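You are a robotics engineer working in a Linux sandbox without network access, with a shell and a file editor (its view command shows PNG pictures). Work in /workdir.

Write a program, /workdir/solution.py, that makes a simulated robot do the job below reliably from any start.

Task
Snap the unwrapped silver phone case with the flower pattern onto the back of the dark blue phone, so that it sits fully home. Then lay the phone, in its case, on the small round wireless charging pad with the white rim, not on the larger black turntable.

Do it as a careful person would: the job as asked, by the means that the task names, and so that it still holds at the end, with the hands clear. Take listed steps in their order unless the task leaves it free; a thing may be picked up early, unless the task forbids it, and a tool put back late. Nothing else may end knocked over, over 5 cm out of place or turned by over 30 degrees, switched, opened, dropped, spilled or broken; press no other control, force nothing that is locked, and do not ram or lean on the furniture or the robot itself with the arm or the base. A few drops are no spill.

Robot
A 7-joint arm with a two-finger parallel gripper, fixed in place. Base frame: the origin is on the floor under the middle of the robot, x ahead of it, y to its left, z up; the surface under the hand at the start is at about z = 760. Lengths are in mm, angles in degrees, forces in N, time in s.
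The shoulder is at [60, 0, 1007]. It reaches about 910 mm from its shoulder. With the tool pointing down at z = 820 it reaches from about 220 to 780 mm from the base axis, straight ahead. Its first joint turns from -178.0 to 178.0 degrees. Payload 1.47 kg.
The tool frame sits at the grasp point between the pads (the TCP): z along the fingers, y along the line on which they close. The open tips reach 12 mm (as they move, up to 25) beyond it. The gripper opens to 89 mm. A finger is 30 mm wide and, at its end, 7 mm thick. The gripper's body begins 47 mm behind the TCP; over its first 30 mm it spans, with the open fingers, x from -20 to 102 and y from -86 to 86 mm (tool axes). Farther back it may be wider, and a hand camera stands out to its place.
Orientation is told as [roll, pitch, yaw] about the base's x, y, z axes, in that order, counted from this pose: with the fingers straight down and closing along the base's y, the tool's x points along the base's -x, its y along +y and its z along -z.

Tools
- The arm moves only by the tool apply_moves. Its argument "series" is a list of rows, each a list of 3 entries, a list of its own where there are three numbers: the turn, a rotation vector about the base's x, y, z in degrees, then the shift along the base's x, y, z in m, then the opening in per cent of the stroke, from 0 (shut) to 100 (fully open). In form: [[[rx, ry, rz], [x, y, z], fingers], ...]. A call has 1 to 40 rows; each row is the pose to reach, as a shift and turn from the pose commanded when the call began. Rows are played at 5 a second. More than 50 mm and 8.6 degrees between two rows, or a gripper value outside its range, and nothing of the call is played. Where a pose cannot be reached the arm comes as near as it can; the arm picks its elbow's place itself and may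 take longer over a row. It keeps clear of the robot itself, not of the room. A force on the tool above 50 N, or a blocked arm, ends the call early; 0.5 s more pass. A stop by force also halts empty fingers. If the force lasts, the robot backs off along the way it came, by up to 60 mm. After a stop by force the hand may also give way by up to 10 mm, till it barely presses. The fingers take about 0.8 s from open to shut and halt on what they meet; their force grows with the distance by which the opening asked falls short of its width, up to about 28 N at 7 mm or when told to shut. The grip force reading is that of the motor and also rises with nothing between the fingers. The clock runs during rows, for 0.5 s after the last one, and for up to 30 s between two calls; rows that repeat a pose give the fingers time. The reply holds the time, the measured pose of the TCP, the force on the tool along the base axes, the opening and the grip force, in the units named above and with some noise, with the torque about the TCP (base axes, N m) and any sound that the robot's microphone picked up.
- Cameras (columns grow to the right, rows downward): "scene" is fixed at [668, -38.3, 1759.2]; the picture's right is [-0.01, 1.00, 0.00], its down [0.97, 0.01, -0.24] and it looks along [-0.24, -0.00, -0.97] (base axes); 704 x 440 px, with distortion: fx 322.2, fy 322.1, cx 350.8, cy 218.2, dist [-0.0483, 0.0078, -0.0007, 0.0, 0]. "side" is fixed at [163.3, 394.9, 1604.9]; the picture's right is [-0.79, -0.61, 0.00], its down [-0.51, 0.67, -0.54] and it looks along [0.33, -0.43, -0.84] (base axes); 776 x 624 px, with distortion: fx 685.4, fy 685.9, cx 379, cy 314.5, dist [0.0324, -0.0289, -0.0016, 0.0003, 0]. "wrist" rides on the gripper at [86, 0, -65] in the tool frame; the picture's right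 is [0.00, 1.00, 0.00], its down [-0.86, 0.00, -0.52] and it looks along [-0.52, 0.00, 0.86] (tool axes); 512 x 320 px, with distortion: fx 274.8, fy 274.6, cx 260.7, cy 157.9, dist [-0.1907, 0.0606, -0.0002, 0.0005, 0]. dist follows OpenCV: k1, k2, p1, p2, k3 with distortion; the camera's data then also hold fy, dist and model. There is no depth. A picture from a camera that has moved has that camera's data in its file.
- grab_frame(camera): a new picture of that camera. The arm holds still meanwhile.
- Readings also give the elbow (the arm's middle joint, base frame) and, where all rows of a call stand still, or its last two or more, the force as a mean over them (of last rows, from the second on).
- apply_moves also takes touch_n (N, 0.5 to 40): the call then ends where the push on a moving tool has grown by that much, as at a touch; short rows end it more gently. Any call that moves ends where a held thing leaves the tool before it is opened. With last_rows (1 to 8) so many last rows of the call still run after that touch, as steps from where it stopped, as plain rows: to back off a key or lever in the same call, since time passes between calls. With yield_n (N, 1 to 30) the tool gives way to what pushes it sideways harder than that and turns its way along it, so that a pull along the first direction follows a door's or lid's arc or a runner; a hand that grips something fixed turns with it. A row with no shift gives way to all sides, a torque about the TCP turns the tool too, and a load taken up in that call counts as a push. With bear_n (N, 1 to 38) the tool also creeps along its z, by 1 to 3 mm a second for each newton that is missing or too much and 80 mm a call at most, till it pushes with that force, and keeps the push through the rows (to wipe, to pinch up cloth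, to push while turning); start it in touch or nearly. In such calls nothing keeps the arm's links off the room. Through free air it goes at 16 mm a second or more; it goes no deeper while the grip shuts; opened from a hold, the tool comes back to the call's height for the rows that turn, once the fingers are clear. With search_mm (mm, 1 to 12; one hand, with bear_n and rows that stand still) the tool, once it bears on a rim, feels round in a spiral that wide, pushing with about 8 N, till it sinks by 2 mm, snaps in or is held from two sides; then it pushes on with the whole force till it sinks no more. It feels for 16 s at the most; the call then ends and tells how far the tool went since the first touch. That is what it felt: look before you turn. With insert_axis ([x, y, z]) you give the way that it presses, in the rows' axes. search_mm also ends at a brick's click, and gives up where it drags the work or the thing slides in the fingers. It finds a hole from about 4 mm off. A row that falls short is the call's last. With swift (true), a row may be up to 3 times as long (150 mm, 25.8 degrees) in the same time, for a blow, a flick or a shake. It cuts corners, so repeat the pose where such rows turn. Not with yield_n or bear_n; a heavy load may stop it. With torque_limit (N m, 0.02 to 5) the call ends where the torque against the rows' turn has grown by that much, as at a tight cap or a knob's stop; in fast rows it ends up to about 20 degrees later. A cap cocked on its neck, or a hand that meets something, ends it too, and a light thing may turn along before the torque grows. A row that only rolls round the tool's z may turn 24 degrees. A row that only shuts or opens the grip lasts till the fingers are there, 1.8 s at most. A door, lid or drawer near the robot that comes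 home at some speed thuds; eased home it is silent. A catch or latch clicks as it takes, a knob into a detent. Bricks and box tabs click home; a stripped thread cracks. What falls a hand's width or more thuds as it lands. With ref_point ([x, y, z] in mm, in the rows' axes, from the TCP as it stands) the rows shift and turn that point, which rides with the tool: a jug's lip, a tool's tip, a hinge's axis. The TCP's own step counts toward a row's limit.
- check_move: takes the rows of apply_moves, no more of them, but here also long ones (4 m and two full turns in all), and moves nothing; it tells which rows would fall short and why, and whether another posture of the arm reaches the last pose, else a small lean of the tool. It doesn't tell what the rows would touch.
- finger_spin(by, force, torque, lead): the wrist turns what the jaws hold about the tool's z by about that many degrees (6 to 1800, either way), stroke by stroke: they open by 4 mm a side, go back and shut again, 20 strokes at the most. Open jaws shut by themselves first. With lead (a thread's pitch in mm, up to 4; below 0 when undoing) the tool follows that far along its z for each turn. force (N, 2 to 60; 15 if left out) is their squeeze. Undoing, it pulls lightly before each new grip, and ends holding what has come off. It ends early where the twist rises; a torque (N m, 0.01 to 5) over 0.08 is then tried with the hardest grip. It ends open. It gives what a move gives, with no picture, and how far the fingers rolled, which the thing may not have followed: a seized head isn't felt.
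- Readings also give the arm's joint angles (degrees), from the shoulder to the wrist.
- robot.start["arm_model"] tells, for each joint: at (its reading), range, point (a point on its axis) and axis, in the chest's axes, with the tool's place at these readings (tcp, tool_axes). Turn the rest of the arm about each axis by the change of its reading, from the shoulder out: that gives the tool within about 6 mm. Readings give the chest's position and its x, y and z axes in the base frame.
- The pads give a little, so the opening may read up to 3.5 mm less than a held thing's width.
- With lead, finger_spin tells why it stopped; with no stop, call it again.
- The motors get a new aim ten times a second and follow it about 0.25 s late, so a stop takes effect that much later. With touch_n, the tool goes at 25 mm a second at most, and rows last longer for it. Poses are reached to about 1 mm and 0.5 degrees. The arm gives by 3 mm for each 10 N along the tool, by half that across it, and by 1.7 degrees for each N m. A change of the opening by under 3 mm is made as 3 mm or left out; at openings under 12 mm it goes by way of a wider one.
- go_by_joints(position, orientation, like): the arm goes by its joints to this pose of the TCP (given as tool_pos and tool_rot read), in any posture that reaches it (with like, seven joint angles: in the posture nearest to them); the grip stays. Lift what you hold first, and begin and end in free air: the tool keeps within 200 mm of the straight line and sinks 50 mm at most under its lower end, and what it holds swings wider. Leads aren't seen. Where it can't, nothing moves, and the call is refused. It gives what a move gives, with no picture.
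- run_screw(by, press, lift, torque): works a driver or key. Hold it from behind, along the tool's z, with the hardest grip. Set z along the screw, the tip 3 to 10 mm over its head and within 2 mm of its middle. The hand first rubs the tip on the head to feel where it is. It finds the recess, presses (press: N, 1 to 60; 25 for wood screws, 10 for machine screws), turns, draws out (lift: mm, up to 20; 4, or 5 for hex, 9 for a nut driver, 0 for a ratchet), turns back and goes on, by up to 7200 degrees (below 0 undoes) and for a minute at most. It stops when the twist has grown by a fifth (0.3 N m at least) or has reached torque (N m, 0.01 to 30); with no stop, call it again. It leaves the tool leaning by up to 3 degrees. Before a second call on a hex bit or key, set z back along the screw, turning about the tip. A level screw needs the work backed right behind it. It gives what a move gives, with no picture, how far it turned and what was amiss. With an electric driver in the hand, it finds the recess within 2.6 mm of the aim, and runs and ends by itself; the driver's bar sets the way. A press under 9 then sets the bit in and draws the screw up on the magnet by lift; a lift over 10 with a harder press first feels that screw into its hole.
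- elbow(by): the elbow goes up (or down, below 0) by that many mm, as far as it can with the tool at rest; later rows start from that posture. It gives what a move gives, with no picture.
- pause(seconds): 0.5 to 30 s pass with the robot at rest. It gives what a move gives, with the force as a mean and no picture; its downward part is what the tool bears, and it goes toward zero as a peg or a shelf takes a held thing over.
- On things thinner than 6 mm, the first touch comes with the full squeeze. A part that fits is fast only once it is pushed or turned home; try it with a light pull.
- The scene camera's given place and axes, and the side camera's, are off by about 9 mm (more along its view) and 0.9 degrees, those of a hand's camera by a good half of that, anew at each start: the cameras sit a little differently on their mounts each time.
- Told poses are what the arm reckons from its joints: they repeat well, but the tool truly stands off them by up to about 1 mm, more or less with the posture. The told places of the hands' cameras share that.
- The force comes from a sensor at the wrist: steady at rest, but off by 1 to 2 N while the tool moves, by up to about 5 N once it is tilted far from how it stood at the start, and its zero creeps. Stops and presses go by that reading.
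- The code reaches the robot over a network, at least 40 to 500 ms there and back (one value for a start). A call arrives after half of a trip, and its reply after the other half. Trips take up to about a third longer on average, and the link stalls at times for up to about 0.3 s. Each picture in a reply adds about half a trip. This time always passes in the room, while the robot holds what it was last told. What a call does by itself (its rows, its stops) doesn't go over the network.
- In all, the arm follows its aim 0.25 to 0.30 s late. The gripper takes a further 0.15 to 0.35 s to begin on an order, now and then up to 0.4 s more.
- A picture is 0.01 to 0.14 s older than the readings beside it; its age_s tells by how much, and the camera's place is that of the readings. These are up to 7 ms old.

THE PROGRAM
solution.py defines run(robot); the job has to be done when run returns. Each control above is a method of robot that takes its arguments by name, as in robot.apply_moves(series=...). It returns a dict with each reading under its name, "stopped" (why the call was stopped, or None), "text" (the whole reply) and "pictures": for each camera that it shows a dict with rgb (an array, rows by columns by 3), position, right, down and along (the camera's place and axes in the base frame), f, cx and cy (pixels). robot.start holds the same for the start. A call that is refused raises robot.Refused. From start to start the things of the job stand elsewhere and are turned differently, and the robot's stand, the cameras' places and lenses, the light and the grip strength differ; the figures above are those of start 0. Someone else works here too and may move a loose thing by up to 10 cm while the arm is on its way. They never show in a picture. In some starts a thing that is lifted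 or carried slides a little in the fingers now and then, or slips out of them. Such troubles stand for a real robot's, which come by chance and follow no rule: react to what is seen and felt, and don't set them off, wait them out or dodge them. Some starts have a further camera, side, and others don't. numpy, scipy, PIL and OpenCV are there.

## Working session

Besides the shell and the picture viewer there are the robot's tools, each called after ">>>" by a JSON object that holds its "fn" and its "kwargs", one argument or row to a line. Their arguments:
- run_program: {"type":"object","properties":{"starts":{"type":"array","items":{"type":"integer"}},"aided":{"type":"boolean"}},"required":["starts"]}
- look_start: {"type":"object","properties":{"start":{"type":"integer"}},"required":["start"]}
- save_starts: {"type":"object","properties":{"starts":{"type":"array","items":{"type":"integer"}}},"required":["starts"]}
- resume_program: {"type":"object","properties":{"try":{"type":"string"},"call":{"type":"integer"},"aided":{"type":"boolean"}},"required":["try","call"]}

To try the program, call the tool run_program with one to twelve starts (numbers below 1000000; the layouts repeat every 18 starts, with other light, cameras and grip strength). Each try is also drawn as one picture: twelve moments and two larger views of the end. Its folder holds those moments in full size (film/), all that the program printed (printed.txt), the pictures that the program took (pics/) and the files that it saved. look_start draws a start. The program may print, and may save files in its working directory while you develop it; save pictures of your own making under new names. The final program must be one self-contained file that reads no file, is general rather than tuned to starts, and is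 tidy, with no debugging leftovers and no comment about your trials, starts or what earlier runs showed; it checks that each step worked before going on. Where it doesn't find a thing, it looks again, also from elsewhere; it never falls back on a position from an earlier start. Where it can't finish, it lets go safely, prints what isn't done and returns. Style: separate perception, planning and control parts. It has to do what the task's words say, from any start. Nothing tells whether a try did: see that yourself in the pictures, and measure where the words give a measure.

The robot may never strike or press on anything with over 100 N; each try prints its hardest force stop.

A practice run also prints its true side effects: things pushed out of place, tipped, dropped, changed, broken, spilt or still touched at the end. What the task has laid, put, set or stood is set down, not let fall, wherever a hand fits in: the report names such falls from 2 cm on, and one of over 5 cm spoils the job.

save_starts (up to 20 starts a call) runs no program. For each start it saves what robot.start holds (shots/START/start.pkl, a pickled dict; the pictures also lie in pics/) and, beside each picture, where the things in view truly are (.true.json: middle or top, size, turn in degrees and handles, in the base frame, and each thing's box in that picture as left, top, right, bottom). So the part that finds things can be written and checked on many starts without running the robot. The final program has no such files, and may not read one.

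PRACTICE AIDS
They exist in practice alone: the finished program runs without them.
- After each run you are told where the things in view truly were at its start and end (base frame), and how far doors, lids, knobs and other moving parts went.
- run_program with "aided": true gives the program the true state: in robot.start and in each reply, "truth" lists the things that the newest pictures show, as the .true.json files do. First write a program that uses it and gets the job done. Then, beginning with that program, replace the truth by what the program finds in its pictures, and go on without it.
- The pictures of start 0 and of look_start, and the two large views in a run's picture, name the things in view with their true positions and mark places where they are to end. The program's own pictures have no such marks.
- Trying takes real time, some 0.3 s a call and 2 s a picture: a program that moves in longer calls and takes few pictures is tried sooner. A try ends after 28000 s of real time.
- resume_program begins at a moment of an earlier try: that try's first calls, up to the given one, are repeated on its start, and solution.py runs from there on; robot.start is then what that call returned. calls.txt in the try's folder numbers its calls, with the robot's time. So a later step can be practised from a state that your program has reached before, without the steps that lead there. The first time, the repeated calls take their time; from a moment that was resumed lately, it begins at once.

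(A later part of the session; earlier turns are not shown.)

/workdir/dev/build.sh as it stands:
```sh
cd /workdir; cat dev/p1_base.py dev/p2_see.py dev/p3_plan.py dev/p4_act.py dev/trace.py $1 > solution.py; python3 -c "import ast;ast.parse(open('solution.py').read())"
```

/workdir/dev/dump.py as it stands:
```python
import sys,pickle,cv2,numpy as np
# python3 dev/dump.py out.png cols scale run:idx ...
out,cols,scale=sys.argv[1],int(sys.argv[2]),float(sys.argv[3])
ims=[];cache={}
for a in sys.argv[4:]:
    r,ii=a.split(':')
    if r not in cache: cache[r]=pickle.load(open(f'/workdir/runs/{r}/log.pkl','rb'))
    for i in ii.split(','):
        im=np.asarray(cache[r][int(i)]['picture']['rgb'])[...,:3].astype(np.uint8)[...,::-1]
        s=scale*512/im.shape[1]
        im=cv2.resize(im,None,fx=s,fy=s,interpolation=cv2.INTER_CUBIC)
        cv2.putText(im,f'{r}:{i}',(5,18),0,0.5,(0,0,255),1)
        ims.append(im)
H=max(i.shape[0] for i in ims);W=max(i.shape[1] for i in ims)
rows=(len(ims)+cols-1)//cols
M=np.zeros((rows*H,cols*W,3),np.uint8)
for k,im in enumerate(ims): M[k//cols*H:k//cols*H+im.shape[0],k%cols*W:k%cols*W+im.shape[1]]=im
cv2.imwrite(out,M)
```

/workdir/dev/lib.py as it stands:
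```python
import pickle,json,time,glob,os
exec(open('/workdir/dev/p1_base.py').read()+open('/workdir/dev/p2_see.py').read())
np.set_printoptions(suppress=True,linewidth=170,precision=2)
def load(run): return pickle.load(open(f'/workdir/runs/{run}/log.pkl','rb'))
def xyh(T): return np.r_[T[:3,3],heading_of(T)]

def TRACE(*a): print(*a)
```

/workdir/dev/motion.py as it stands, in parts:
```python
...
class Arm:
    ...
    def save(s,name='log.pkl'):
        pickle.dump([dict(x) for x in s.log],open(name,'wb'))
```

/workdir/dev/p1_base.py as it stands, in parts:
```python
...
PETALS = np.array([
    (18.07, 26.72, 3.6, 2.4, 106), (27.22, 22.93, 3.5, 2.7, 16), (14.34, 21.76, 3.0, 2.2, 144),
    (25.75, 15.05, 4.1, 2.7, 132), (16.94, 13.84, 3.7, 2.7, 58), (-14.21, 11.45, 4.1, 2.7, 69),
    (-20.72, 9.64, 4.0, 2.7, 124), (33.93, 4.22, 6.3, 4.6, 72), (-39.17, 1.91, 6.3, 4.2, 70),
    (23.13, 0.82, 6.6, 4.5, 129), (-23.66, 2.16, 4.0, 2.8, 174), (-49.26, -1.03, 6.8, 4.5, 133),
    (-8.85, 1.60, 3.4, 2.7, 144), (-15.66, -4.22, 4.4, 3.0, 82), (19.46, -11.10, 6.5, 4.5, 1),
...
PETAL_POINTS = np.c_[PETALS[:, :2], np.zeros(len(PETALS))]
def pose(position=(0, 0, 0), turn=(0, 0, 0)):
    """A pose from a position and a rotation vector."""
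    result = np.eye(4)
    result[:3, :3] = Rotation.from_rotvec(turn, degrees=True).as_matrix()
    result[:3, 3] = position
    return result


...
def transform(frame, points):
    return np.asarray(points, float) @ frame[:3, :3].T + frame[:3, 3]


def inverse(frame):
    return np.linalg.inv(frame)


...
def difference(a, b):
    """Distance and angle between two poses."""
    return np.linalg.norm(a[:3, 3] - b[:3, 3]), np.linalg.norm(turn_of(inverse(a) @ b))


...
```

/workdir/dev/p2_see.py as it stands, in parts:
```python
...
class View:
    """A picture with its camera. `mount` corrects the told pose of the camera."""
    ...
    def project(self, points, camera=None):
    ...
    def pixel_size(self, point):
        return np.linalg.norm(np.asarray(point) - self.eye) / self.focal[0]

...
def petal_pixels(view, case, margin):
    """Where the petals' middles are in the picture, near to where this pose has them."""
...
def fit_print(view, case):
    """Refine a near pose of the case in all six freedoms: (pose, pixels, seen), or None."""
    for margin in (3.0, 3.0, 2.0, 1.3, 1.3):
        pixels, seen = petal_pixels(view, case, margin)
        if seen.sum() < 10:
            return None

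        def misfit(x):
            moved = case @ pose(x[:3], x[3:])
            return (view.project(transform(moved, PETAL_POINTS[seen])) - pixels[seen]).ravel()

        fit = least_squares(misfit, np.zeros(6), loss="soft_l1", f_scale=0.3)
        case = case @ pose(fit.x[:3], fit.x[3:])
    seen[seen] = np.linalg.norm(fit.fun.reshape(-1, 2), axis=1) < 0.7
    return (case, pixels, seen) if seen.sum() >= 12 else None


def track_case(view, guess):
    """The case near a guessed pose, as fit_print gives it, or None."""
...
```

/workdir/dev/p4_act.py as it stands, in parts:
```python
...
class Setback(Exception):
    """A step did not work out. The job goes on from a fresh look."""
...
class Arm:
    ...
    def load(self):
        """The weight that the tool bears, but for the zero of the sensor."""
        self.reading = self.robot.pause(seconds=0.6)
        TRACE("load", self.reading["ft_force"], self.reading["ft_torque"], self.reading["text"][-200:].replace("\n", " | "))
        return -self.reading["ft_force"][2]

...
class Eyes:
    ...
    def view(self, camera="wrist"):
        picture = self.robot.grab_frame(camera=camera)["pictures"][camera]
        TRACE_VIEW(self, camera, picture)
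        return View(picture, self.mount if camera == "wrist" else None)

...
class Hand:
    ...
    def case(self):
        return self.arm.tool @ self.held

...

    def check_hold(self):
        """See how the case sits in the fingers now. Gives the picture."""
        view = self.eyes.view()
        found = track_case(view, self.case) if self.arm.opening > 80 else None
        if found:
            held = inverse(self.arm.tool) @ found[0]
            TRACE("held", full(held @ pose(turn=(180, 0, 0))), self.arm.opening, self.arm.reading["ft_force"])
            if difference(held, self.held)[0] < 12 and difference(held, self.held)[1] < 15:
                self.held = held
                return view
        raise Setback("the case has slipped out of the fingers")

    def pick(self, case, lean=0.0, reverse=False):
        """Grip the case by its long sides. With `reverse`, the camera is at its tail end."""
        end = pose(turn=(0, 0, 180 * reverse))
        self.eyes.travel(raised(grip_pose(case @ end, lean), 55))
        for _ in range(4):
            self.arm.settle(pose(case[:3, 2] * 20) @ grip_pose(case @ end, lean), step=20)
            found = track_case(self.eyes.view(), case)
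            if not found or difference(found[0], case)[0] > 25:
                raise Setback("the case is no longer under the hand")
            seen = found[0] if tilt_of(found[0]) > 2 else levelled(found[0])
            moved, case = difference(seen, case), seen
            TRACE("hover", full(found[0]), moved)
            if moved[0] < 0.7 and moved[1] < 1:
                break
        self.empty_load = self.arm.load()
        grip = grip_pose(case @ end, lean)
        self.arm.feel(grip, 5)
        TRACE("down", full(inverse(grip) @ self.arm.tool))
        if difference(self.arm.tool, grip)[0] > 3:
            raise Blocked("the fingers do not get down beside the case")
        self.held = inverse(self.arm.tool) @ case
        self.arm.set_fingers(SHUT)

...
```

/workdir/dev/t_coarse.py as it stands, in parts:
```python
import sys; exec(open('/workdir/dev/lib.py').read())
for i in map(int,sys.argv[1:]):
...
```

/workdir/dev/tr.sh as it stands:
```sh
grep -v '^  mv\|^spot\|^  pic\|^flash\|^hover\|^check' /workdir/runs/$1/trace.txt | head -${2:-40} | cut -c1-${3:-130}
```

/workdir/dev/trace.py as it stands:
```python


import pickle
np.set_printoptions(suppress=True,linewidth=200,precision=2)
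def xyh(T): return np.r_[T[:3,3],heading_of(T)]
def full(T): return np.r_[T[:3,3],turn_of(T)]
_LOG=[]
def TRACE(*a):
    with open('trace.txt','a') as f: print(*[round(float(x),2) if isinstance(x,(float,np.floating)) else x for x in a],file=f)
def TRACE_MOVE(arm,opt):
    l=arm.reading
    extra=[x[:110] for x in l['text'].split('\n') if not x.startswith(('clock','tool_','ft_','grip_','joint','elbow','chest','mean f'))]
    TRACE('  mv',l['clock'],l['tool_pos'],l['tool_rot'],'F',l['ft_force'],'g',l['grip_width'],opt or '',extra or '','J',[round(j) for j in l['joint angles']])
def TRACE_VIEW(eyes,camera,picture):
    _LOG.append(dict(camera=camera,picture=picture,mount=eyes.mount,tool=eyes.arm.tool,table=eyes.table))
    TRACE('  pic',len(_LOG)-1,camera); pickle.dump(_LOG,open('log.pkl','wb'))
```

```bash
cd /workdir; python3 - <<'E'
s=open('/workdir/dev/p2_see.py').read()
def sub(old,new):
    global s
    assert old in s,old
    s=s.replace(old,new,1)
sub('''        if seen.sum() < 10:''','''        if seen.sum() < 9:''')
sub('''    seen[seen] = np.linalg.norm(fit.fun.reshape(-1, 2), axis=1) < 0.7
    return (case, pixels, seen) if seen.sum() >= 12 else None''','''    limit = max(0.7, 0.45 / view.pixel_size(case[:3, 3]))
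    fitting = np.linalg.norm(fit.fun.reshape(-1, 2), axis=1) < limit
    seen[seen] = fitting
    return (case, pixels, seen) if fitting.sum() >= max(9, len(fitting) / 2) else None''')
open('/workdir/dev/p2_see.py','w').write(s)
E
cat > /tmp/t.py <<'E'
exec(open('/workdir/dev/lib.py').read())
import re
acc=[[] for _ in PETALS]
for run in ('010_start0','010_start8','008_start2','009_start0'):
    L=load(run); idx=None
    for line in open(f'/workdir/runs/{run}/trace.txt'):
        if line.startswith('  pic'): idx=int(line.split()[1])
        if line.startswith(('case ','hover ')) and idx<40:
            x=np.array(line[line.index('[')+1:line.index(']')].split(),float)
            e=L[idx]; v=View(e['picture'],e['mount']); f=fit_print(v,pose(x[:3],x[3:]))
            if not f: print('none',run,idx); continue
            c=f[0]; pix,seen=petal_pixels(v,c,1.3)
            P=transform(c,PETAL_POINTS); p0=v.project(P)
            jx=v.project(P+c[:3,0])-p0; jy=v.project(P+c[:3,1])-p0
            for i in np.nonzero(seen)[0]: acc[i].append(np.linalg.solve(np.c_[jx[i],jy[i]],pix[i]-p0[i]))
for i,a in enumerate(acc): print(i,len(a),np.median(a,0),np.std(a,0), end=' | ' if i%2==0 else '\n')
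np.save('/tmp/d.npy',[np.median(a,0) for a in acc])
E
python3 /tmp/t.py
```

```text
0 50 [ 0.01 -0.08] [0.04 0.12] | 1 44 [ 0.   -0.08] [0.06 0.08]
2 50 [ 0.05 -0.  ] [0.05 0.04] | 3 48 [-0.01  0.01] [0.04 0.04]
4 50 [0.04 0.04] [0.11 0.13] | 5 50 [0.04 0.03] [0.05 0.06]
6 50 [-0.05  0.04] [0.07 0.05] | 7 44 [0.01 0.11] [0.06 0.09]
8 50 [-0.01  0.04] [0.04 0.06] | 9 50 [0.02 0.04] [0.07 0.11]
10 50 [-0.09 -0.07] [0.1  0.05] | 11 50 [-0.04  0.03] [0.05 0.05]
12 50 [ 0.   -0.01] [0.03 0.05] | 13 50 [-0.02 -0.03] [0.03 0.08]
14 50 [0.11 0.06] [0.06 0.04] | 15 50 [-0.1 -0. ] [0.08 0.02]
16 50 [0.11 0.03] [0.06 0.02] | 17 44 [-0.04  0.  ] [0.03 0.04]
18 50 [0.08 0.02] [0.04 0.06] | 19 43 [-0.05  0.03] [0.04 0.03]
20 50 [ 0.03 -0.03] [0.03 0.03] | 21 43 [-0.09  0.01] [0.05 0.04]
22 50 [-0.    0.02] [0.04 0.07] | 23 50 [ 0.03 -0.04] [0.03 0.07]
24 50 [-0.01 -0.13] [0.03 0.09] | 25 50 [-0.01 -0.05] [0.06 0.03]
```

```bash
cd /workdir; python3 - <<'E'
s=open('/workdir/dev/p4_act.py').read()
a=s.index('    def check_hold('); b=s.index('    def pick(')
s=s[:a]+'''    def check_hold(self):
        """Check the grip's width, and see how the case sits in it now. Gives the picture."""
        if self.arm.opening < 80:
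            raise Setback("the case has slipped out of the fingers")
        view = self.eyes.view()
        found = track_case(view, self.case)
        TRACE("held", found and full(inverse(self.case) @ found[0]), found and found[2].sum(), self.arm.opening)
        if found:
            shift, turn = difference(found[0], self.case)
            if shift > 12 or turn > 15:
                raise Setback("the case has slid in the fingers")
            self.held = inverse(self.arm.tool) @ found[0]
        return view

'''+s[b:]
s=s.replace('''self.reading["ft_torque"], self.reading["text"][-200:].replace("\\n", " | "))''','''self.reading["ft_torque"])''')
open('/workdir/dev/p4_act.py','w').write(s)
E
sh dev/build.sh
```

```text
(no output)
```

>>> {"fn": "save_starts", "kwargs": {
  "starts": [100,101,102,103,104,105,106,107,108,109,110,111,112,113,114,115,116,117]
}}

```text
shots/100: start.pkl, pics/000_scene.true.json, pics/000_wrist.true.json, pics/000_side.true.json
shots/101: start.pkl, pics/000_scene.true.json, pics/000_wrist.true.json, pics/000_side.true.json
shots/102: start.pkl, pics/000_scene.true.json, pics/000_wrist.true.json, pics/000_side.true.json
shots/103: start.pkl, pics/000_scene.true.json, pics/000_wrist.true.json, pics/000_side.true.json
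shots/104: start.pkl, pics/000_scene.true.json, pics/000_wrist.true.json, pics/000_side.true.json
shots/105: start.pkl, pics/000_scene.true.json, pics/000_wrist.true.json, pics/000_side.true.json
shots/106: start.pkl, pics/000_scene.true.json, pics/000_wrist.true.json, pics/000_side.true.json
shots/107: start.pkl, pics/000_scene.true.json, pics/000_wrist.true.json, pics/000_side.true.json
shots/108: start.pkl, pics/000_scene.true.json, pics/000_wrist.true.json, pics/000_side.true.json
shots/109: start.pkl, pics/000_scene.true.json, pics/000_wrist.true.json, pics/000_side.true.json
shots/110: start.pkl, pics/000_scene.true.json, pics/000_wrist.true.json, pics/000_side.true.json
shots/111: start.pkl, pics/000_scene.true.json, pics/000_wrist.true.json, pics/000_side.true.json
shots/112: start.pkl, pics/000_scene.true.json, pics/000_wrist.true.json, pics/000_side.true.json
shots/113: start.pkl, pics/000_scene.true.json, pics/000_wrist.true.json, pics/000_side.true.json
shots/114: start.pkl, pics/000_scene.true.json, pics/000_wrist.true.json, pics/000_side.true.json
shots/115: start.pkl, pics/000_scene.true.json, pics/000_wrist.true.json, pics/000_side.true.json
shots/116: start.pkl, pics/000_scene.true.json, pics/000_wrist.true.json, pics/000_side.true.json
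shots/117: start.pkl, pics/000_scene.true.json, pics/000_wrist.true.json, pics/000_side.true.json
```

```bash
cd /workdir; python3 - <<'E'
import json,glob,numpy as np,pickle
for i in list(range(100,118)):
    d={}
    for f in glob.glob(f'/workdir/shots/{i}/pics/000_*.true.json'):
        t=json.load(open(f)); t=t if isinstance(t,list) else t.get('things',t)
        d.update({x['name']:x for x in t})
    s=pickle.load(open(f'shots/{i}/start.pkl','rb'))
    p=d['phone'];c=d.get('silver flower phone case',{'centre':None,'yaw':0}); pad=d.get('charging pad',d.get('wireless charging pad'))
    m=p['centre'];yaw=p['yaw']
    tw=(yaw+90-np.degrees(np.arctan2(m[1],m[0]-60))+180)%360-180
    print(i,i%18,m,round(tw),c['centre'],c['yaw'],[v for k,v in pad.items() if k in('top','centre')][0][:2],s['chest position'],s['arm_model']['point'][1][0],s['tool_pos'],len(s['pictures']))
E
```

```text
100 10 [437.0, 328.0, 765.0] -74 None 0 [800.0, 80.0] [-0.1, 0.0, 1006.9] 60.0 [511.1, -156.0, 975.3] 3
101 11 [249.0, 246.0, 765.0] -134 [370.0, 0.0, 766.0] -90.0 [800.0, 30.0] [0.0, 0.0, 1006.9] 60.0 [455.0, -86.5, 986.6] 3
102 12 [507.0, 261.0, 765.0] 109 [370.0, 50.0, 766.0] -90.0 [800.0, 80.0] [0.0, -0.3, 1007.0] 60.0 [367.4, 136.0, 962.8] 3
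103 13 [311.0, 400.0, 765.0] -132 [370.0, 50.0, 766.0] -90.0 [800.0, 80.0] [-0.0, -0.0, 1006.8] 60.0 [433.4, -162.2, 1045.5] 3
104 14 [331.0, 248.0, 765.0] 97 [370.0, 100.0, 766.0] -90.0 [800.0, 130.0] [0.1, -0.1, 1007.1] 60.0 [347.4, 402.0, 1050.4] 3
105 15 [553.0, 253.0, 765.0] -102 [370.0, 50.0, 766.0] -90.0 [800.0, 80.0] [0.0, 0.1, 1007.0] 60.0 [215.1, 298.7, 996.7] 3
106 16 [422.0, 315.0, 765.0] -38 None 0 [800.0, 80.0] [0.0, -0.1, 1007.1] 60.0 [466.2, -260.3, 1024.6] 3
107 17 [578.0, 234.0, 765.0] -115 None 0 [800.0, 80.0] [-0.1, -0.0, 1007.0] 60.0 [464.2, -262.9, 1010.5] 3
108 0 [374.0, 202.0, 765.0] 135 [420.0, 0.0, 766.0] -90.0 [850.0, 30.0] [-0.1, 0.1, 1007.0] 60.0 [532.1, -48.2, 948.3] 3
109 1 [414.0, 344.0, 765.0] -78 [420.0, 0.0, 766.0] -90.0 [850.0, 30.0] [0.1, -0.0, 1007.1] 60.0 [442.7, -260.4, 990.5] 3
110 2 [620.0, 64.0, 765.0] 112 None 0 [850.0, 80.0] [-0.1, 0.0, 1006.9] 60.0 [434.1, -282.0, 963.0] 3
111 3 [266.0, 351.0, 765.0] -178 [370.0, 50.0, 766.0] -90.0 [800.0, 80.0] [0.1, 0.2, 1006.7] 60.0 [444.1, 296.9, 990.0] 3
112 4 [617.0, 224.0, 765.0] -52 [370.0, 0.0, 766.0] -90.0 [800.0, 30.0] [-0.0, -0.0, 1007.2] 60.0 [454.9, 265.1, 967.3] 3
113 5 [324.0, 191.0, 765.0] -132 [420.0, 50.0, 766.0] -90.0 [850.0, 80.0] [0.1, 0.1, 1007.0] 60.0 [394.5, 150.3, 1043.7] 3
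114 6 [285.0, 310.0, 765.0] -84 [370.0, 50.0, 766.0] -90.0 [800.0, 80.0] [0.2, 0.1, 1007.0] 60.0 [469.0, 255.1, 948.6] 3
115 7 [347.0, 281.0, 765.0] -32 [370.0, 50.0, 766.0] -90.0 [800.0, 80.0] [0.1, 0.1, 1006.9] 60.0 [378.7, 144.4, 1010.6] 3
116 8 [536.0, 96.0, 765.0] 160 [370.0, 100.0, 766.0] -90.0 [800.0, 130.0] [0.0, 0.1, 1007.0] 60.0 [279.0, 278.8, 1053.7] 3
117 9 [379.0, 343.0, 765.0] 106 None 0 [800.0, 130.0] [0.2, -0.1, 1007.0] 60.0 [507.7, -165.4, 975.5] 3
```

>>> {"fn": "run_program", "kwargs": {
  "starts": [0,2,3,4,5,9]
}}

```text
start 0: the program ran to its end; ended at 138 s after 89 calls; force stops 0; side effects: none; picture: runs/012_start0/film.png
truly, at the start (base frame, mm): phone middle [374.0, 202.0, 765.0], turned 78.0 degrees; charging pad top [850.0, 30.0, 769.0], turned -90.0 degrees; spray pump middle [575.0, -385.0, 891.0], slid to -0.0 (shut 0.0, open 6.0); silver flower phone case middle [420.0, 0.0, 766.0], turned -90.0 degrees; screen cleaner spray middle [575.0, -385.0, 819.0], turned -90.0 degrees; microfibre cloth middle [594.0, -202.0, 761.0], its own corners [[518.0, -136.0, 761.0], [529.0, -274.0, 761.0], [666.0, -267.0, 761.0], [655.0, -130.0, 761.0]], 100% lying open; printer 7 key middle [716.0, -308.0, 813.0], slid to -0.0 (shut 0.0, open 2.0); printer 8 key middle [716.0, -336.0, 813.0], slid to -0.0 (shut 0.0, open 2.0); printer 9 key middle [716.0, -364.0, 813.0], slid to -0.0 (shut 0.0, open 2.0); printer 4 key middle [741.0, -308.0, 813.0], slid to -0.0 (shut 0.0, open 2.0); printer print key middle [716.0, -392.0, 813.0], slid to -0.0 (shut 0.0, open 2.0); printer 5 key middle [741.0, -336.0, 813.0], slid to -0.0 (shut 0.0, open 2.0); turntable power key middle [732.0, -145.0, 776.0], slid to -0.0 (shut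 0.0, open 2.0)
truly, at the end (base frame, mm): phone middle [851.0, 30.0, 774.0], turned 92.0 degrees; charging pad top [850.0, 30.0, 769.0], turned -90.0 degrees; silver flower phone case middle [851.0, 30.0, 775.0], turned 92.0 degrees; wireless charging pad middle [850.0, 30.0, 764.0], turned -90.0 degrees; turntable platter middle [810.0, -145.0, 796.0], turned to -0.0 degrees (shut 0.0, open 360.0); wireless charging pad plug middle [1004.0, 30.0, 880.0], turned -90.0 degrees; wireless charging pad cord middle [966.0, 32.0, 786.0]; display turntable middle [810.0, -145.0, 775.0], turned -90.0 degrees; turntable power key middle [732.0, -145.0, 776.0], slid to -0.0 (shut 0.0, open 2.0); display turntable plug middle [1004.0, -145.0, 880.0], turned -90.0 degrees; display turntable cord middle [961.0, -142.0, 785.0]; microfibre cloth middle [594.0, -202.0, 761.0], its own corners [[518.0, -136.0, 761.0], [529.0, -274.0, 761.0], [666.0, -267.0, 761.0], [655.0, -130.0, 761.0]], 100% lying open; clear argyle phone case middle [925.0, 309.0, 766.0], turned -88.0 degrees; empty case bag middle [919.0, 307.0, 760.0]; printer 1 key middle [766.0, -308.0, 813.0], slid to -0.0 (shut 0.0, open 2.0); printer 4 key middle [741.0, -308.0, 813.0], slid to -0.0 (shut 0.0, open 2.0)
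truly, parts that move: spray pump slides from 0 (shut) to 6 (open) mm: -0 at the start, -0 to -0 on the way, -0 at the end; printer 7 key slides from 0 (shut) to 2 (open) mm: -0 at the start, -0 to -0 on the way, -0 at the end; printer 8 key slides from 0 (shut) to 2 (open) mm: -0 at the start, -0 to -0 on the way, -0 at the end; printer 9 key slides from 0 (shut) to 2 (open) mm: -0 at the start, -0 to -0 on the way, -0 at the end; printer 4 key slides from 0 (shut) to 2 (open) mm: -0 at the start, -0 to -0 on the way, -0 at the end; printer print key slides from 0 (shut) to 2 (open) mm: -0 at the start, -0 to -0 on the way, -0 at the end; printer 5 key slides from 0 (shut) to 2 (open) mm: -0 at the start, -0 to -0 on the way, -0 at the end; turntable power key slides from 0 (shut) to 2 (open) mm: -0 at the start, -0 to -0 on the way, -0 at the end
Done: the case is snapped on and the phone lies on the charging pad.

start 2: the program ran to its end; ended at 178 s after 113 calls; force stops 0; side effects: none; picture: runs/012_start2/film.png
truly, at the start (base frame, mm): phone middle [620.0, 64.0, 765.0], turned 29.0 degrees; charging pad top [850.0, 80.0, 769.0], turned -90.0 degrees; spray pump middle [575.0, -335.0, 891.0], slid to -0.0 (shut 0.0, open 6.0); screen cleaner spray middle [575.0, -335.0, 819.0], turned -90.0 degrees; microfibre cloth middle [594.0, -152.0, 761.0], its own corners [[518.0, -86.0, 761.0], [529.0, -223.0, 761.0], [666.0, -217.0, 761.0], [655.0, -80.0, 761.0]], 100% lying open; silver flower phone case middle [420.0, 50.0, 766.0], turned -90.0 degrees; printer 7 key middle [716.0, -258.0, 813.0], slid to -0.0 (shut 0.0, open 2.0); printer 8 key middle [716.0, -286.0, 813.0], slid to -0.0 (shut 0.0, open 2.0); printer 9 key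 middle [716.0, -314.0, 813.0], slid to -0.0 (shut 0.0, open 2.0); printer print key middle [716.0, -342.0, 813.0], slid to -0.0 (shut 0.0, open 2.0); printer 4 key middle [741.0, -258.0, 813.0], slid to -0.0 (shut 0.0, open 2.0); printer 5 key middle [741.0, -286.0, 813.0], slid to -0.0 (shut 0.0, open 2.0); printer 6 key middle [741.0, -314.0, 813.0], slid to -0.0 (shut 0.0, open 2.0); printer 0 key middle [741.0, -342.0, 813.0], slid to -0.0 (shut 0.0, open 2.0); printer 1 key middle [766.0, -258.0, 813.0], slid to -0.0 (shut 0.0, open 2.0); printer 2 key middle [766.0, -286.0, 813.0], slid to -0.0 (shut 0.0, open 2.0)
truly, at the end (base frame, mm): phone middle [850.0, 80.0, 774.0], turned 95.0 degrees; charging pad top [850.0, 80.0, 769.0], turned -90.0 degrees; silver flower phone case middle [850.0, 80.0, 775.0], turned 95.0 degrees; wireless charging pad middle [850.0, 80.0, 764.0], turned -90.0 degrees; turntable platter middle [810.0, -95.0, 796.0], turned to -0.0 degrees (shut 0.0, open 360.0); wireless charging pad plug middle [1004.0, 80.0, 880.0], turned -90.0 degrees; wireless charging pad cord middle [966.0, 82.0, 786.0]; display turntable middle [810.0, -95.0, 775.0], turned -90.0 degrees; display turntable plug middle [1004.0, -95.0, 880.0], turned -90.0 degrees; display turntable cord middle [961.0, -92.0, 785.0]; microfibre cloth middle [594.0, -152.0, 761.0], its own corners [[518.0, -86.0, 761.0], [529.0, -223.0, 761.0], [666.0, -217.0, 761.0], [655.0, -80.0, 761.0]], 100% lying open; clear argyle phone case middle [925.0, 359.0, 766.0], turned -88.0 degrees; empty case bag middle [919.0, 357.0, 760.0]; printer 1 key middle [766.0, -258.0, 813.0], slid to -0.0 (shut 0.0, open 2.0); printer 4 key middle [741.0, -258.0, 813.0], slid to -0.0 (shut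 0.0, open 2.0); printer 7 key middle [716.0, -258.0, 813.0], slid to -0.0 (shut 0.0, open 2.0)
truly, parts that move: spray pump slides from 0 (shut) to 6 (open) mm: -0 at the start, -0 to -0 on the way, -0 at the end; printer 7 key slides from 0 (shut) to 2 (open) mm: -0 at the start, -0 to -0 on the way, -0 at the end; printer 8 key slides from 0 (shut) to 2 (open) mm: -0 at the start, -0 to -0 on the way, -0 at the end; printer 9 key slides from 0 (shut) to 2 (open) mm: -0 at the start, -0 to -0 on the way, -0 at the end; printer print key slides from 0 (shut) to 2 (open) mm: -0 at the start, -0 to -0 on the way, -0 at the end; printer 4 key slides from 0 (shut) to 2 (open) mm: -0 at the start, -0 to -0 on the way, -0 at the end; printer 5 key slides from 0 (shut) to 2 (open) mm: -0 at the start, -0 to -0 on the way, -0 at the end; printer 6 key slides from 0 (shut) to 2 (open) mm: -0 at the start, -0 to -0 on the way, -0 at the end
Setback: the move was stopped: stopped in row 3: the held thing left the tool; the commanded pose is now the measured one.
Setback: the move was stopped: stopped in row 2: the held thing left the tool; the commanded pose is now the measured one.
Done: the case is snapped on and the phone lies on the charging pad.

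start 3: the program ran to its end; ended at 191 s after 133 calls; force stops 0; side effects: none; picture: runs/012_start3/film.png
truly, at the start (base frame, mm): phone middle [266.0, 351.0, 765.0], turned 152.0 degrees; charging pad top [800.0, 80.0, 769.0], turned -90.0 degrees; spray pump middle [525.0, -335.0, 891.0], slid to -0.0 (shut 0.0, open 6.0); screen cleaner spray middle [525.0, -335.0, 819.0], turned -90.0 degrees; microfibre cloth middle [544.0, -152.0, 761.0], its own corners [[468.0, -86.0, 761.0], [479.0, -224.0, 761.0], [616.0, -217.0, 761.0], [605.0, -80.0, 761.0]], 100% lying open; printer 7 key middle [666.0, -258.0, 813.0], slid to -0.0 (shut 0.0, open 2.0); printer 8 key middle [666.0, -286.0, 813.0], slid to -0.0 (shut 0.0, open 2.0); printer 4 key middle [691.0, -258.0, 813.0], slid to -0.0 (shut 0.0, open 2.0); printer 9 key middle [666.0, -314.0, 813.0], slid to -0.0 (shut 0.0, open 2.0); printer 5 key middle [691.0, -286.0, 813.0], slid to -0.0 (shut 0.0, open 2.0); printer print key middle [666.0, -342.0, 813.0], slid to -0.0 (shut 0.0, open 2.0); printer 6 key middle [691.0, -314.0, 813.0], slid to -0.0 (shut 0.0, open 2.0); printer 1 key middle [716.0, -258.0, 813.0], slid to -0.0 (shut 0.0, open 2.0); printer 2 key middle [716.0, -286.0, 813.0], slid to -0.0 (shut 0.0, open 2.0); printer 0 key middle [691.0, -342.0, 813.0], slid to -0.0 (shut 0.0, open 2.0); turntable power key middle [682.0, -95.0, 776.0], slid to -0.0 (shut 0.0, open 2.0)
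truly, at the end (base frame, mm): phone middle [802.0, 81.0, 774.0], turned 96.0 degrees; charging pad top [800.0, 80.0, 769.0], turned -90.0 degrees; silver flower phone case middle [802.0, 81.0, 775.0], turned 96.0 degrees; wireless charging pad middle [800.0, 80.0, 764.0], turned -90.0 degrees; wireless charging pad plug middle [954.0, 80.0, 880.0], turned -90.0 degrees; wireless charging pad cord middle [916.0, 82.0, 786.0]; turntable platter middle [760.0, -95.0, 796.0], turned to -0.0 degrees (shut 0.0, open 360.0); display turntable middle [760.0, -95.0, 775.0], turned -90.0 degrees; display turntable plug middle [954.0, -95.0, 880.0], turned -90.0 degrees; display turntable cord middle [911.0, -92.0, 785.0]; clear argyle phone case middle [875.0, 359.0, 766.0], turned -88.0 degrees; empty case bag middle [869.0, 357.0, 760.0]; microfibre cloth middle [544.0, -152.0, 761.0], its own corners [[468.0, -86.0, 761.0], [479.0, -224.0, 761.0], [616.0, -217.0, 761.0], [605.0, -80.0, 761.0]], 100% lying open; printer 1 key middle [716.0, -258.0, 813.0], slid to -0.0 (shut 0.0, open 2.0); printer 4 key middle [691.0, -258.0, 813.0], slid to -0.0 (shut 0.0, open 2.0); red flower phone case middle [716.0, 408.0, 767.0], turned -84.0 degrees
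truly, parts that move: spray pump slides from 0 (shut) to 6 (open) mm: -0 at the start, -0 to -0 on the way, -0 at the end; printer 7 key slides from 0 (shut) to 2 (open) mm: -0 at the start, -0 to -0 on the way, -0 at the end; printer 8 key slides from 0 (shut) to 2 (open) mm: -0 at the start, -0 to -0 on the way, -0 at the end; printer 4 key slides from 0 (shut) to 2 (open) mm: -0 at the start, -0 to -0 on the way, -0 at the end; printer 9 key slides from 0 (shut) to 2 (open) mm: -0 at the start, -0 to -0 on the way, -0 at the end; printer 5 key slides from 0 (shut) to 2 (open) mm: -0 at the start, -0 to -0 on the way, -0 at the end; printer print key slides from 0 (shut) to 2 (open) mm: -0 at the start, -0 to -0 on the way, -0 at the end; printer 6 key slides from 0 (shut) to 2 (open) mm: -0 at the start, -0 to -0 on the way, -0 at the end
Setback: the move was stopped: stopped in row 4: the held thing left the tool; the commanded pose is now the measured one.
Setback: the move was stopped: stopped in row 2: the held thing left the tool; the commanded pose is now the measured one.
Setback: the move was stopped: stopped in row 7: the held thing left the tool; the commanded pose is now the measured one.
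Setback: the move was stopped: stopped in row 2: the held thing left the tool; the commanded pose is now the measured one.
Done: the case is snapped on and the phone lies on the charging pad.

start 4: the program ran to its end; ended at 116 s after 83 calls; force stops 0; side effects: none; picture: runs/012_start4/film.png
truly, at the start (base frame, mm): phone middle [617.0, 224.0, 765.0], turned -120.0 degrees; charging pad top [800.0, 30.0, 769.0], turned -90.0 degrees; red flower phone case middle [716.0, 358.0, 767.0], turned -84.0 degrees; silver flower phone case middle [370.0, 0.0, 766.0], turned -90.0 degrees; red flower case bag middle [713.0, 357.0, 767.0]; black dragon phone case middle [726.0, 473.0, 767.0], turned -87.0 degrees; black dragon case bag middle [724.0, 473.0, 766.0]; wireless charging pad middle [800.0, 30.0, 764.0], turned -90.0 degrees
truly, at the end (base frame, mm): phone middle [801.0, 29.0, 774.0], turned -88.0 degrees; charging pad top [800.0, 30.0, 769.0], turned -90.0 degrees; silver flower phone case middle [801.0, 29.0, 775.0], turned -88.0 degrees; wireless charging pad middle [800.0, 30.0, 764.0], turned -90.0 degrees; wireless charging pad plug middle [954.0, 30.0, 880.0], turned -90.0 degrees; wireless charging pad cord middle [915.0, 32.0, 786.0]; turntable platter middle [760.0, -145.0, 796.0], turned to -0.0 degrees (shut 0.0, open 360.0); display turntable middle [760.0, -145.0, 775.0], turned -90.0 degrees; display turntable plug middle [954.0, -145.0, 880.0], turned -90.0 degrees; display turntable cord middle [911.0, -142.0, 785.0]; clear argyle phone case middle [875.0, 309.0, 766.0], turned -88.0 degrees; empty case bag middle [869.0, 307.0, 760.0]; microfibre cloth middle [544.0, -202.0, 761.0], its own corners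 [[468.0, -136.0, 761.0], [479.0, -274.0, 761.0], [616.0, -267.0, 761.0], [605.0, -130.0, 761.0]], 100% lying open; red flower phone case middle [716.0, 358.0, 767.0], turned -84.0 degrees; red flower case bag middle [713.0, 357.0, 767.0]; printer lid middle [794.0, -350.0, 831.0], turned to -0.0 degrees (shut 0.0, open 100.0)
truly, parts that move: turntable power key slides from 0 (shut) to 2 (open) mm: -0 at the start, -0 to -0 on the way, -0 at the end; turntable platter turns from 0 (shut) to 360 (open) degrees: -0 at the start, -0 to -0 on the way, -0 at the end; phone power key slides from 0 (shut) to 1 (open) mm: -0 at the start, -0 to -0 on the way, -0 at the end; printer lid turns from 0 (shut) to 100 (open) degrees: -0 at the start, -0 to -0 on the way, -0 at the end
Done: the case is snapped on and the phone lies on the charging pad.

start 5: the program ran to its end; ended at 140 s after 94 calls; force stops 0; side effects: none; picture: runs/012_start5/film.png
truly, at the start (base frame, mm): phone middle [324.0, 191.0, 765.0], turned 174.0 degrees; charging pad top [850.0, 80.0, 769.0], turned -90.0 degrees; silver flower phone case middle [420.0, 50.0, 766.0], turned -90.0 degrees; microfibre cloth middle [594.0, -152.0, 761.0], its own corners [[518.0, -86.0, 761.0], [529.0, -224.0, 761.0], [666.0, -217.0, 761.0], [655.0, -80.0, 761.0]], 100% lying open; spray pump middle [575.0, -335.0, 891.0], slid to -0.0 (shut 0.0, open 6.0)
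truly, at the end (base frame, mm): phone middle [850.0, 79.0, 774.0], turned 96.0 degrees; charging pad top [850.0, 80.0, 769.0], turned -90.0 degrees; silver flower phone case middle [850.0, 79.0, 775.0], turned 96.0 degrees; wireless charging pad middle [850.0, 80.0, 764.0], turned -90.0 degrees; turntable platter middle [810.0, -95.0, 796.0], turned to -0.0 degrees (shut 0.0, open 360.0); wireless charging pad plug middle [1004.0, 80.0, 880.0], turned -90.0 degrees; wireless charging pad cord middle [966.0, 82.0, 786.0]; display turntable middle [810.0, -95.0, 775.0], turned -90.0 degrees; turntable power key middle [732.0, -95.0, 776.0], slid to -0.0 (shut 0.0, open 2.0); display turntable plug middle [1004.0, -95.0, 880.0], turned -90.0 degrees; display turntable cord middle [961.0, -92.0, 785.0]; microfibre cloth middle [594.0, -152.0, 761.0], its own corners [[518.0, -86.0, 761.0], [529.0, -224.0, 761.0], [666.0, -217.0, 761.0], [655.0, -80.0, 761.0]], 100% lying open; clear argyle phone case middle [925.0, 359.0, 766.0], turned -88.0 degrees; empty case bag middle [919.0, 357.0, 760.0]; printer 1 key middle [766.0, -258.0, 813.0], slid to -0.0 (shut 0.0, open 2.0); printer 4 key middle [741.0, -258.0, 813.0], slid to -0.0 (shut 0.0, open 2.0)
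truly, parts that move: spray pump slides from 0 (shut) to 6 (open) mm: -0 at the start, -0 to -0 on the way, -0 at the end; turntable power key slides from 0 (shut) to 2 (open) mm: -0 at the start, -0 to -0 on the way, -0 at the end; turntable platter turns from 0 (shut) to 360 (open) degrees: -0 at the start, -0 to -0 on the way, -0 at the end; printer 7 key slides from 0 (shut) to 2 (open) mm: -0 at the start, -0 to -0 on the way, -0 at the end; printer 4 key slides from 0 (shut) to 2 (open) mm: -0 at the start, -0 to -0 on the way, -0 at the end; printer 8 key slides from 0 (shut) to 2 (open) mm: -0 at the start, -0 to -0 on the way, -0 at the end; phone power key slides from 0 (shut) to 1 (open) mm: -0 at the start, -0 to -0 on the way, -0 at the end; printer 1 key slides from 0 (shut) to 2 (open) mm: -0 at the start, -0 to -0 on the way, -0 at the end
Done: the case is snapped on and the phone lies on the charging pad.

start 9: the program ran to its end; ended at 150 s after 86 calls; force stops 0; side effects: none; picture: runs/012_start9/film.png
truly, at the start (base frame, mm): phone middle [379.0, 343.0, 765.0], turned 63.0 degrees; charging pad top [800.0, 130.0, 769.0], turned -90.0 degrees; silver flower phone case middle [370.0, 100.0, 766.0], turned -90.0 degrees; red flower phone case middle [716.0, 458.0, 767.0], turned -84.0 degrees; red flower case bag middle [713.0, 457.0, 767.0]
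truly, at the end (base frame, mm): phone middle [801.0, 131.0, 774.0], turned 100.0 degrees; charging pad top [800.0, 130.0, 769.0], turned -90.0 degrees; silver flower phone case middle [801.0, 131.0, 775.0], turned 100.0 degrees; wireless charging pad middle [800.0, 130.0, 764.0], turned -90.0 degrees; wireless charging pad plug middle [954.0, 130.0, 880.0], turned -90.0 degrees; turntable platter middle [760.0, -45.0, 796.0], turned to -0.0 degrees (shut 0.0, open 360.0); wireless charging pad cord middle [916.0, 132.0, 786.0]; display turntable middle [760.0, -45.0, 775.0], turned -90.0 degrees; display turntable plug middle [954.0, -45.0, 880.0], turned -90.0 degrees; display turntable cord middle [911.0, -42.0, 785.0]; clear argyle phone case middle [875.0, 409.0, 766.0], turned -88.0 degrees; empty case bag middle [869.0, 407.0, 760.0]; microfibre cloth middle [544.0, -102.0, 761.0], its own corners [[468.0, -36.0, 761.0], [479.0, -174.0, 761.0], [616.0, -167.0, 761.0], [605.0, -30.0, 761.0]], 100% lying open; printer 1 key middle [716.0, -208.0, 813.0], slid to -0.0 (shut 0.0, open 2.0); printer 4 key middle [691.0, -208.0, 813.0], slid to -0.0 (shut 0.0, open 2.0); red flower phone case middle [716.0, 458.0, 767.0], turned -84.0 degrees
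truly, parts that move: turntable power key slides from 0 (shut) to 2 (open) mm: -0 at the start, -0 to -0 on the way, -0 at the end; spray pump slides from 0 (shut) to 6 (open) mm: -0 at the start, -0 to -0 on the way, -0 at the end; turntable platter turns from 0 (shut) to 360 (open) degrees: -0 at the start, -0 to -0 on the way, -0 at the end; printer 7 key slides from 0 (shut) to 2 (open) mm: -0 at the start, -0 to -0 on the way, -0 at the end; printer 4 key slides from 0 (shut) to 2 (open) mm: -0 at the start, -0 to -0 on the way, -0 at the end; printer 8 key slides from 0 (shut) to 2 (open) mm: -0 at the start, -0 to -0 on the way, -0 at the end; phone power key slides from 0 (shut) to 1 (open) mm: -0 at the start, -0 to -0 on the way, -0 at the end; printer 1 key slides from 0 (shut) to 2 (open) mm: -0 at the start, -0 to -0 on the way, -0 at the end
Done: the case is snapped on and the phone lies on the charging pad.
```

```bash
cd /workdir; sh dev/tr.sh 012_start3 60 110 | grep -v '^load\|^down'; grep -B2 -A1 'left the' runs/012_start3/trace.txt | grep mv | cut -c1-100; echo; sh dev/tr.sh 012_start2 60 110 | grep -v '^load\|^down'
```

```text
mount [ 1.87 -1.79  1.38 -0.34  0.57 -0.21] [370.4   49.73 770.82   0.55] 0.26
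case [370.32  49.71 770.84   0.01  -0.07   0.61]
phone 0.81 [266.01 350.53 768.32  62.47] 1.0 True
held [ 0.46  0.34 -0.31 -0.06  0.04  0.31] 22 85.8
held [-0.06  0.25 -5.27  0.28  0.3   0.55] 23 84.5
lowered 0.9
case [ 266.7   351.1   771.46   -0.09   -0.11 -118.12]
case [ 267.05  351.83  770.7    -0.06   -0.07 -117.98]
pad 0.4 [800.49  79.82 768.32   0.  ]
lean 10 False
held [-0.01 -0.14 -0.35 -0.1  -0.05  0.01] 22 85.8
case [ 308.74  323.3   770.89   -0.03   -0.03 -112.56]
pad 0.4 [800.17  79.82 768.32   0.  ]
lean 10 False
held [-0.19 -0.39 -0.21 -0.   -0.01  0.01] 22 85.8
case [ 392.59  249.61  770.88   -0.05   -0.01 -106.04]
pad 0.4 [800.34  79.71 768.32   0.  ]
lean 10 False
held [ 0.29 -0.82 -0.72 -0.04  0.17  0.23] 22 85.8
held [-0.51  0.42  0.59 -0.1  -0.23 -0.06] 22 85.8
held [-0.24 -0.47 -0.43  0.22  0.22  0.04] 20 85.8
held [ 1.06  1.01 -1.04 -0.37 -0.32 -0.1 ] 21 85.8
laid -1.18
case [ 801.4    81.03  779.61    0.19   -0.05 -173.64]
  mv 105.6 [333.2, 293.3, 798.9] [-0.4, 10.4, -117.8] F [-3.0, 2.2, 7.2] g 16.6  ['stopped in row 4:
  mv 107.1 [334.0, 293.2, 797.7] [0.1, 10.5, -117.7] F [-3.8, 0.9, 10.9] g 0.0   J [85, 2, -37, 152,
  mv 108.1 [333.7, 290.1, 819.7] [0.3, 10.3, -117.8] F [-0.5, -0.5, -0.1] g 0.0  ['stopped in row 2:
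  mv 109.0 [333.6, 290.3, 824.2] [0.3, 10.3, -117.7] F [-0.3, -0.2, 0.1] g 0.0   J [83, -5, -38, 152
  mv 138.1 [420.0, 215.9, 797.8] [-0.6, 10.0, -112.6] F [-2.8, 0.0, 10.5] g 0.0  ['stopped in row 7:
  mv 139.6 [420.1, 215.7, 797.5] [-0.5, 10.3, -112.3] F [-1.0, 2.2, 8.4] g 0.0   J [75, 8, -44, 145,
  mv 140.6 [418.0, 213.4, 820.0] [-0.5, 10.0, -112.5] F [-0.2, -0.3, -0.2] g 0.0  ['stopped in row 2
  mv 141.4 [417.9, 213.6, 824.3] [-0.5, 10.0, -112.5] F [-0.1, -0.2, 0.0] g 0.0   J [76, 0, -47, 146

mount [-3.12 -0.42 -5.97 -0.61 -0.5  -0.35] [420.53  49.97 771.02   0.3 ] 0.16
case [420.53  50.07 771.05  -0.04   0.18   0.29]
phone 0.76 [620.21  64.65 768.52 118.99] 1.0 True
held [ 0.19 -0.1  -0.24  0.2   0.19  0.16] 24 85.6
held [-1.07  0.43 -5.13  1.58  1.46  0.22] 12 84.0
lowered 4.01
held [ 1.04 -0.17 -1.35 -3.87 -0.02 -0.13] 26 83.6
held [-0.03  0.55 -0.41  0.03 -0.   -0.01] 26 83.6
lowered 0.27
case [620.22  64.4  772.13  -0.39   0.29 118.52]
case [621.79  64.7  771.03  -0.41   0.29 118.49]
pad 0.4 [850.43  80.41 768.52   0.  ]
lean 24 False
case [628.92  67.13 771.07  -0.44   0.27 118.99]
pad 0.4 [850.36  80.35 768.52   0.  ]
lean 24 False
held [-0.48  0.2  -0.39  0.42 -0.11 -0.58] 21 85.6
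held [ 0.15  0.56 -0.11  0.04 -0.06  0.05] 19 85.6
held [-0.65 -0.02  0.64  0.02  0.11  0.2 ] 20 85.6
held [ 0.66 -0.07 -0.57 -0.24  0.03 -0.23] 20 85.6
laid -0.1
case [ 850.78   80.24  779.99   -0.04   -0.18 -174.36]
```

View /workdir/runs/012_start3/film.png

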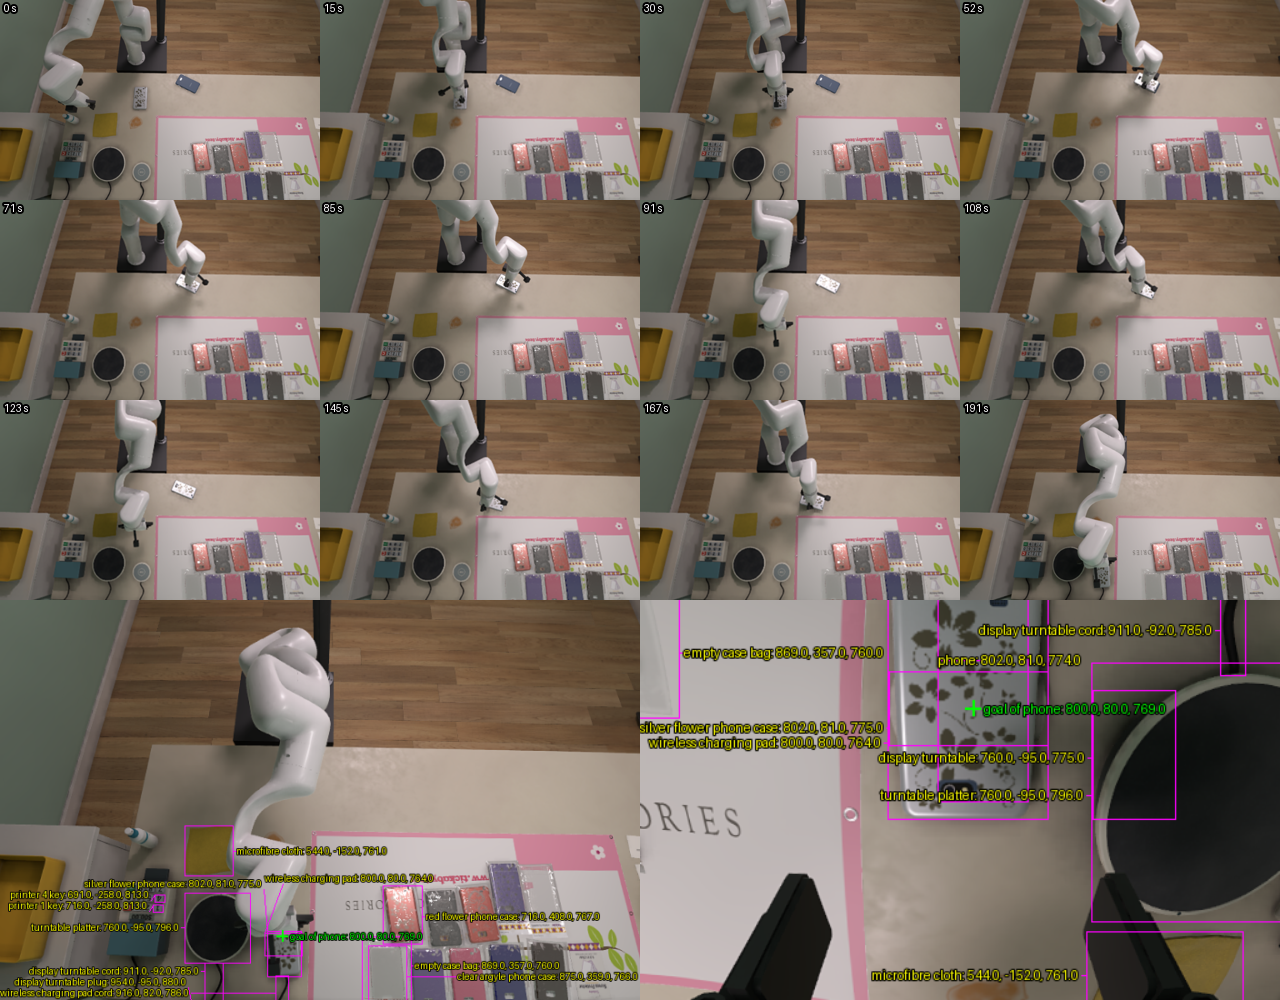

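```bash
cd /workdir; grep -h '^flash' runs/012_*/trace.txt | awk '{print $NF}' | sort -g | tr '\n' ' '; echo; grep -h '^spot' runs/012_*/trace.txt | sed 's/array([^)]*)//g' | sort | cut -c1-50 | uniq | tr '\n' ';'; python3 - <<'E'
import pickle
for r in ('012_start0','012_start4','012_start5','012_start9'): print(r,len(pickle.load(open(f'/workdir/runs/{r}/log.pkl','rb'))))
E
```

```text
-0.17 -0.16 -0.15 -0.15 -0.15 -0.1 0.33 0.39 0.45 0.58 1.18 1.21 1.29 1.31 1.34 1.36 1.4 1.4 1.42 1.43 1.43 1.43 1.45 1.48 1.49 1.51 1.52 1.52 1.53 1.57 1.71 1.71 1.72 1.73 1.76 
spot case [(0.86, ), (0.4, )];spot case [(0.86, ), (0.41, )];spot case [(0.87, ), (0.4, )];spot case [(0.87, ), (0.41, )];spot case [(0.87, ), (0.43, )];spot case [(0.88, ), (0.44, )];spot pad [(0.4, ), (0.09, )];spot pad [(0.4, ), (0.1, )];spot pad [(0.4, ), (0.11, )];spot pad [(0.4, ), (0.12, )];spot pad [(0.4, ), (0.13, )];spot pad [(0.4, ), (0.14, )];spot phone [(0.52, ), (0.13, )];spot phone [(0.54, ), (0.11, )];spot phone [(0.61, ), (0.14, )];spot phone [(0.63, ), (0.15, )];spot phone [(0.68, ), (0.15, )];spot phone [(0.72, ), (0.18, )];012_start0 27
012_start4 26
012_start5 28
012_start9 26
```

```bash
cd /workdir; for r in runs/012_*; do awk -v r=$r '/^  pic/{p=$2} /^flash/{ if ($NF>0 && $NF<1) print r,p,$0}' $r/trace.txt; done; python3 dev/dump.py /tmp/a.png 2 1.3 012_start0:26 012_start4:25,10 012_start5:27
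```

```text
runs/012_start3 13 flash [-0.4  0.2  0. ] 0.33
runs/012_start4 13 flash [-0.   0.6  0. ] 0.58
runs/012_start5 13 flash [0.4 0.8 0. ] 0.45
runs/012_start5 15 flash [-0.2  0.8  0. ] 0.39
```

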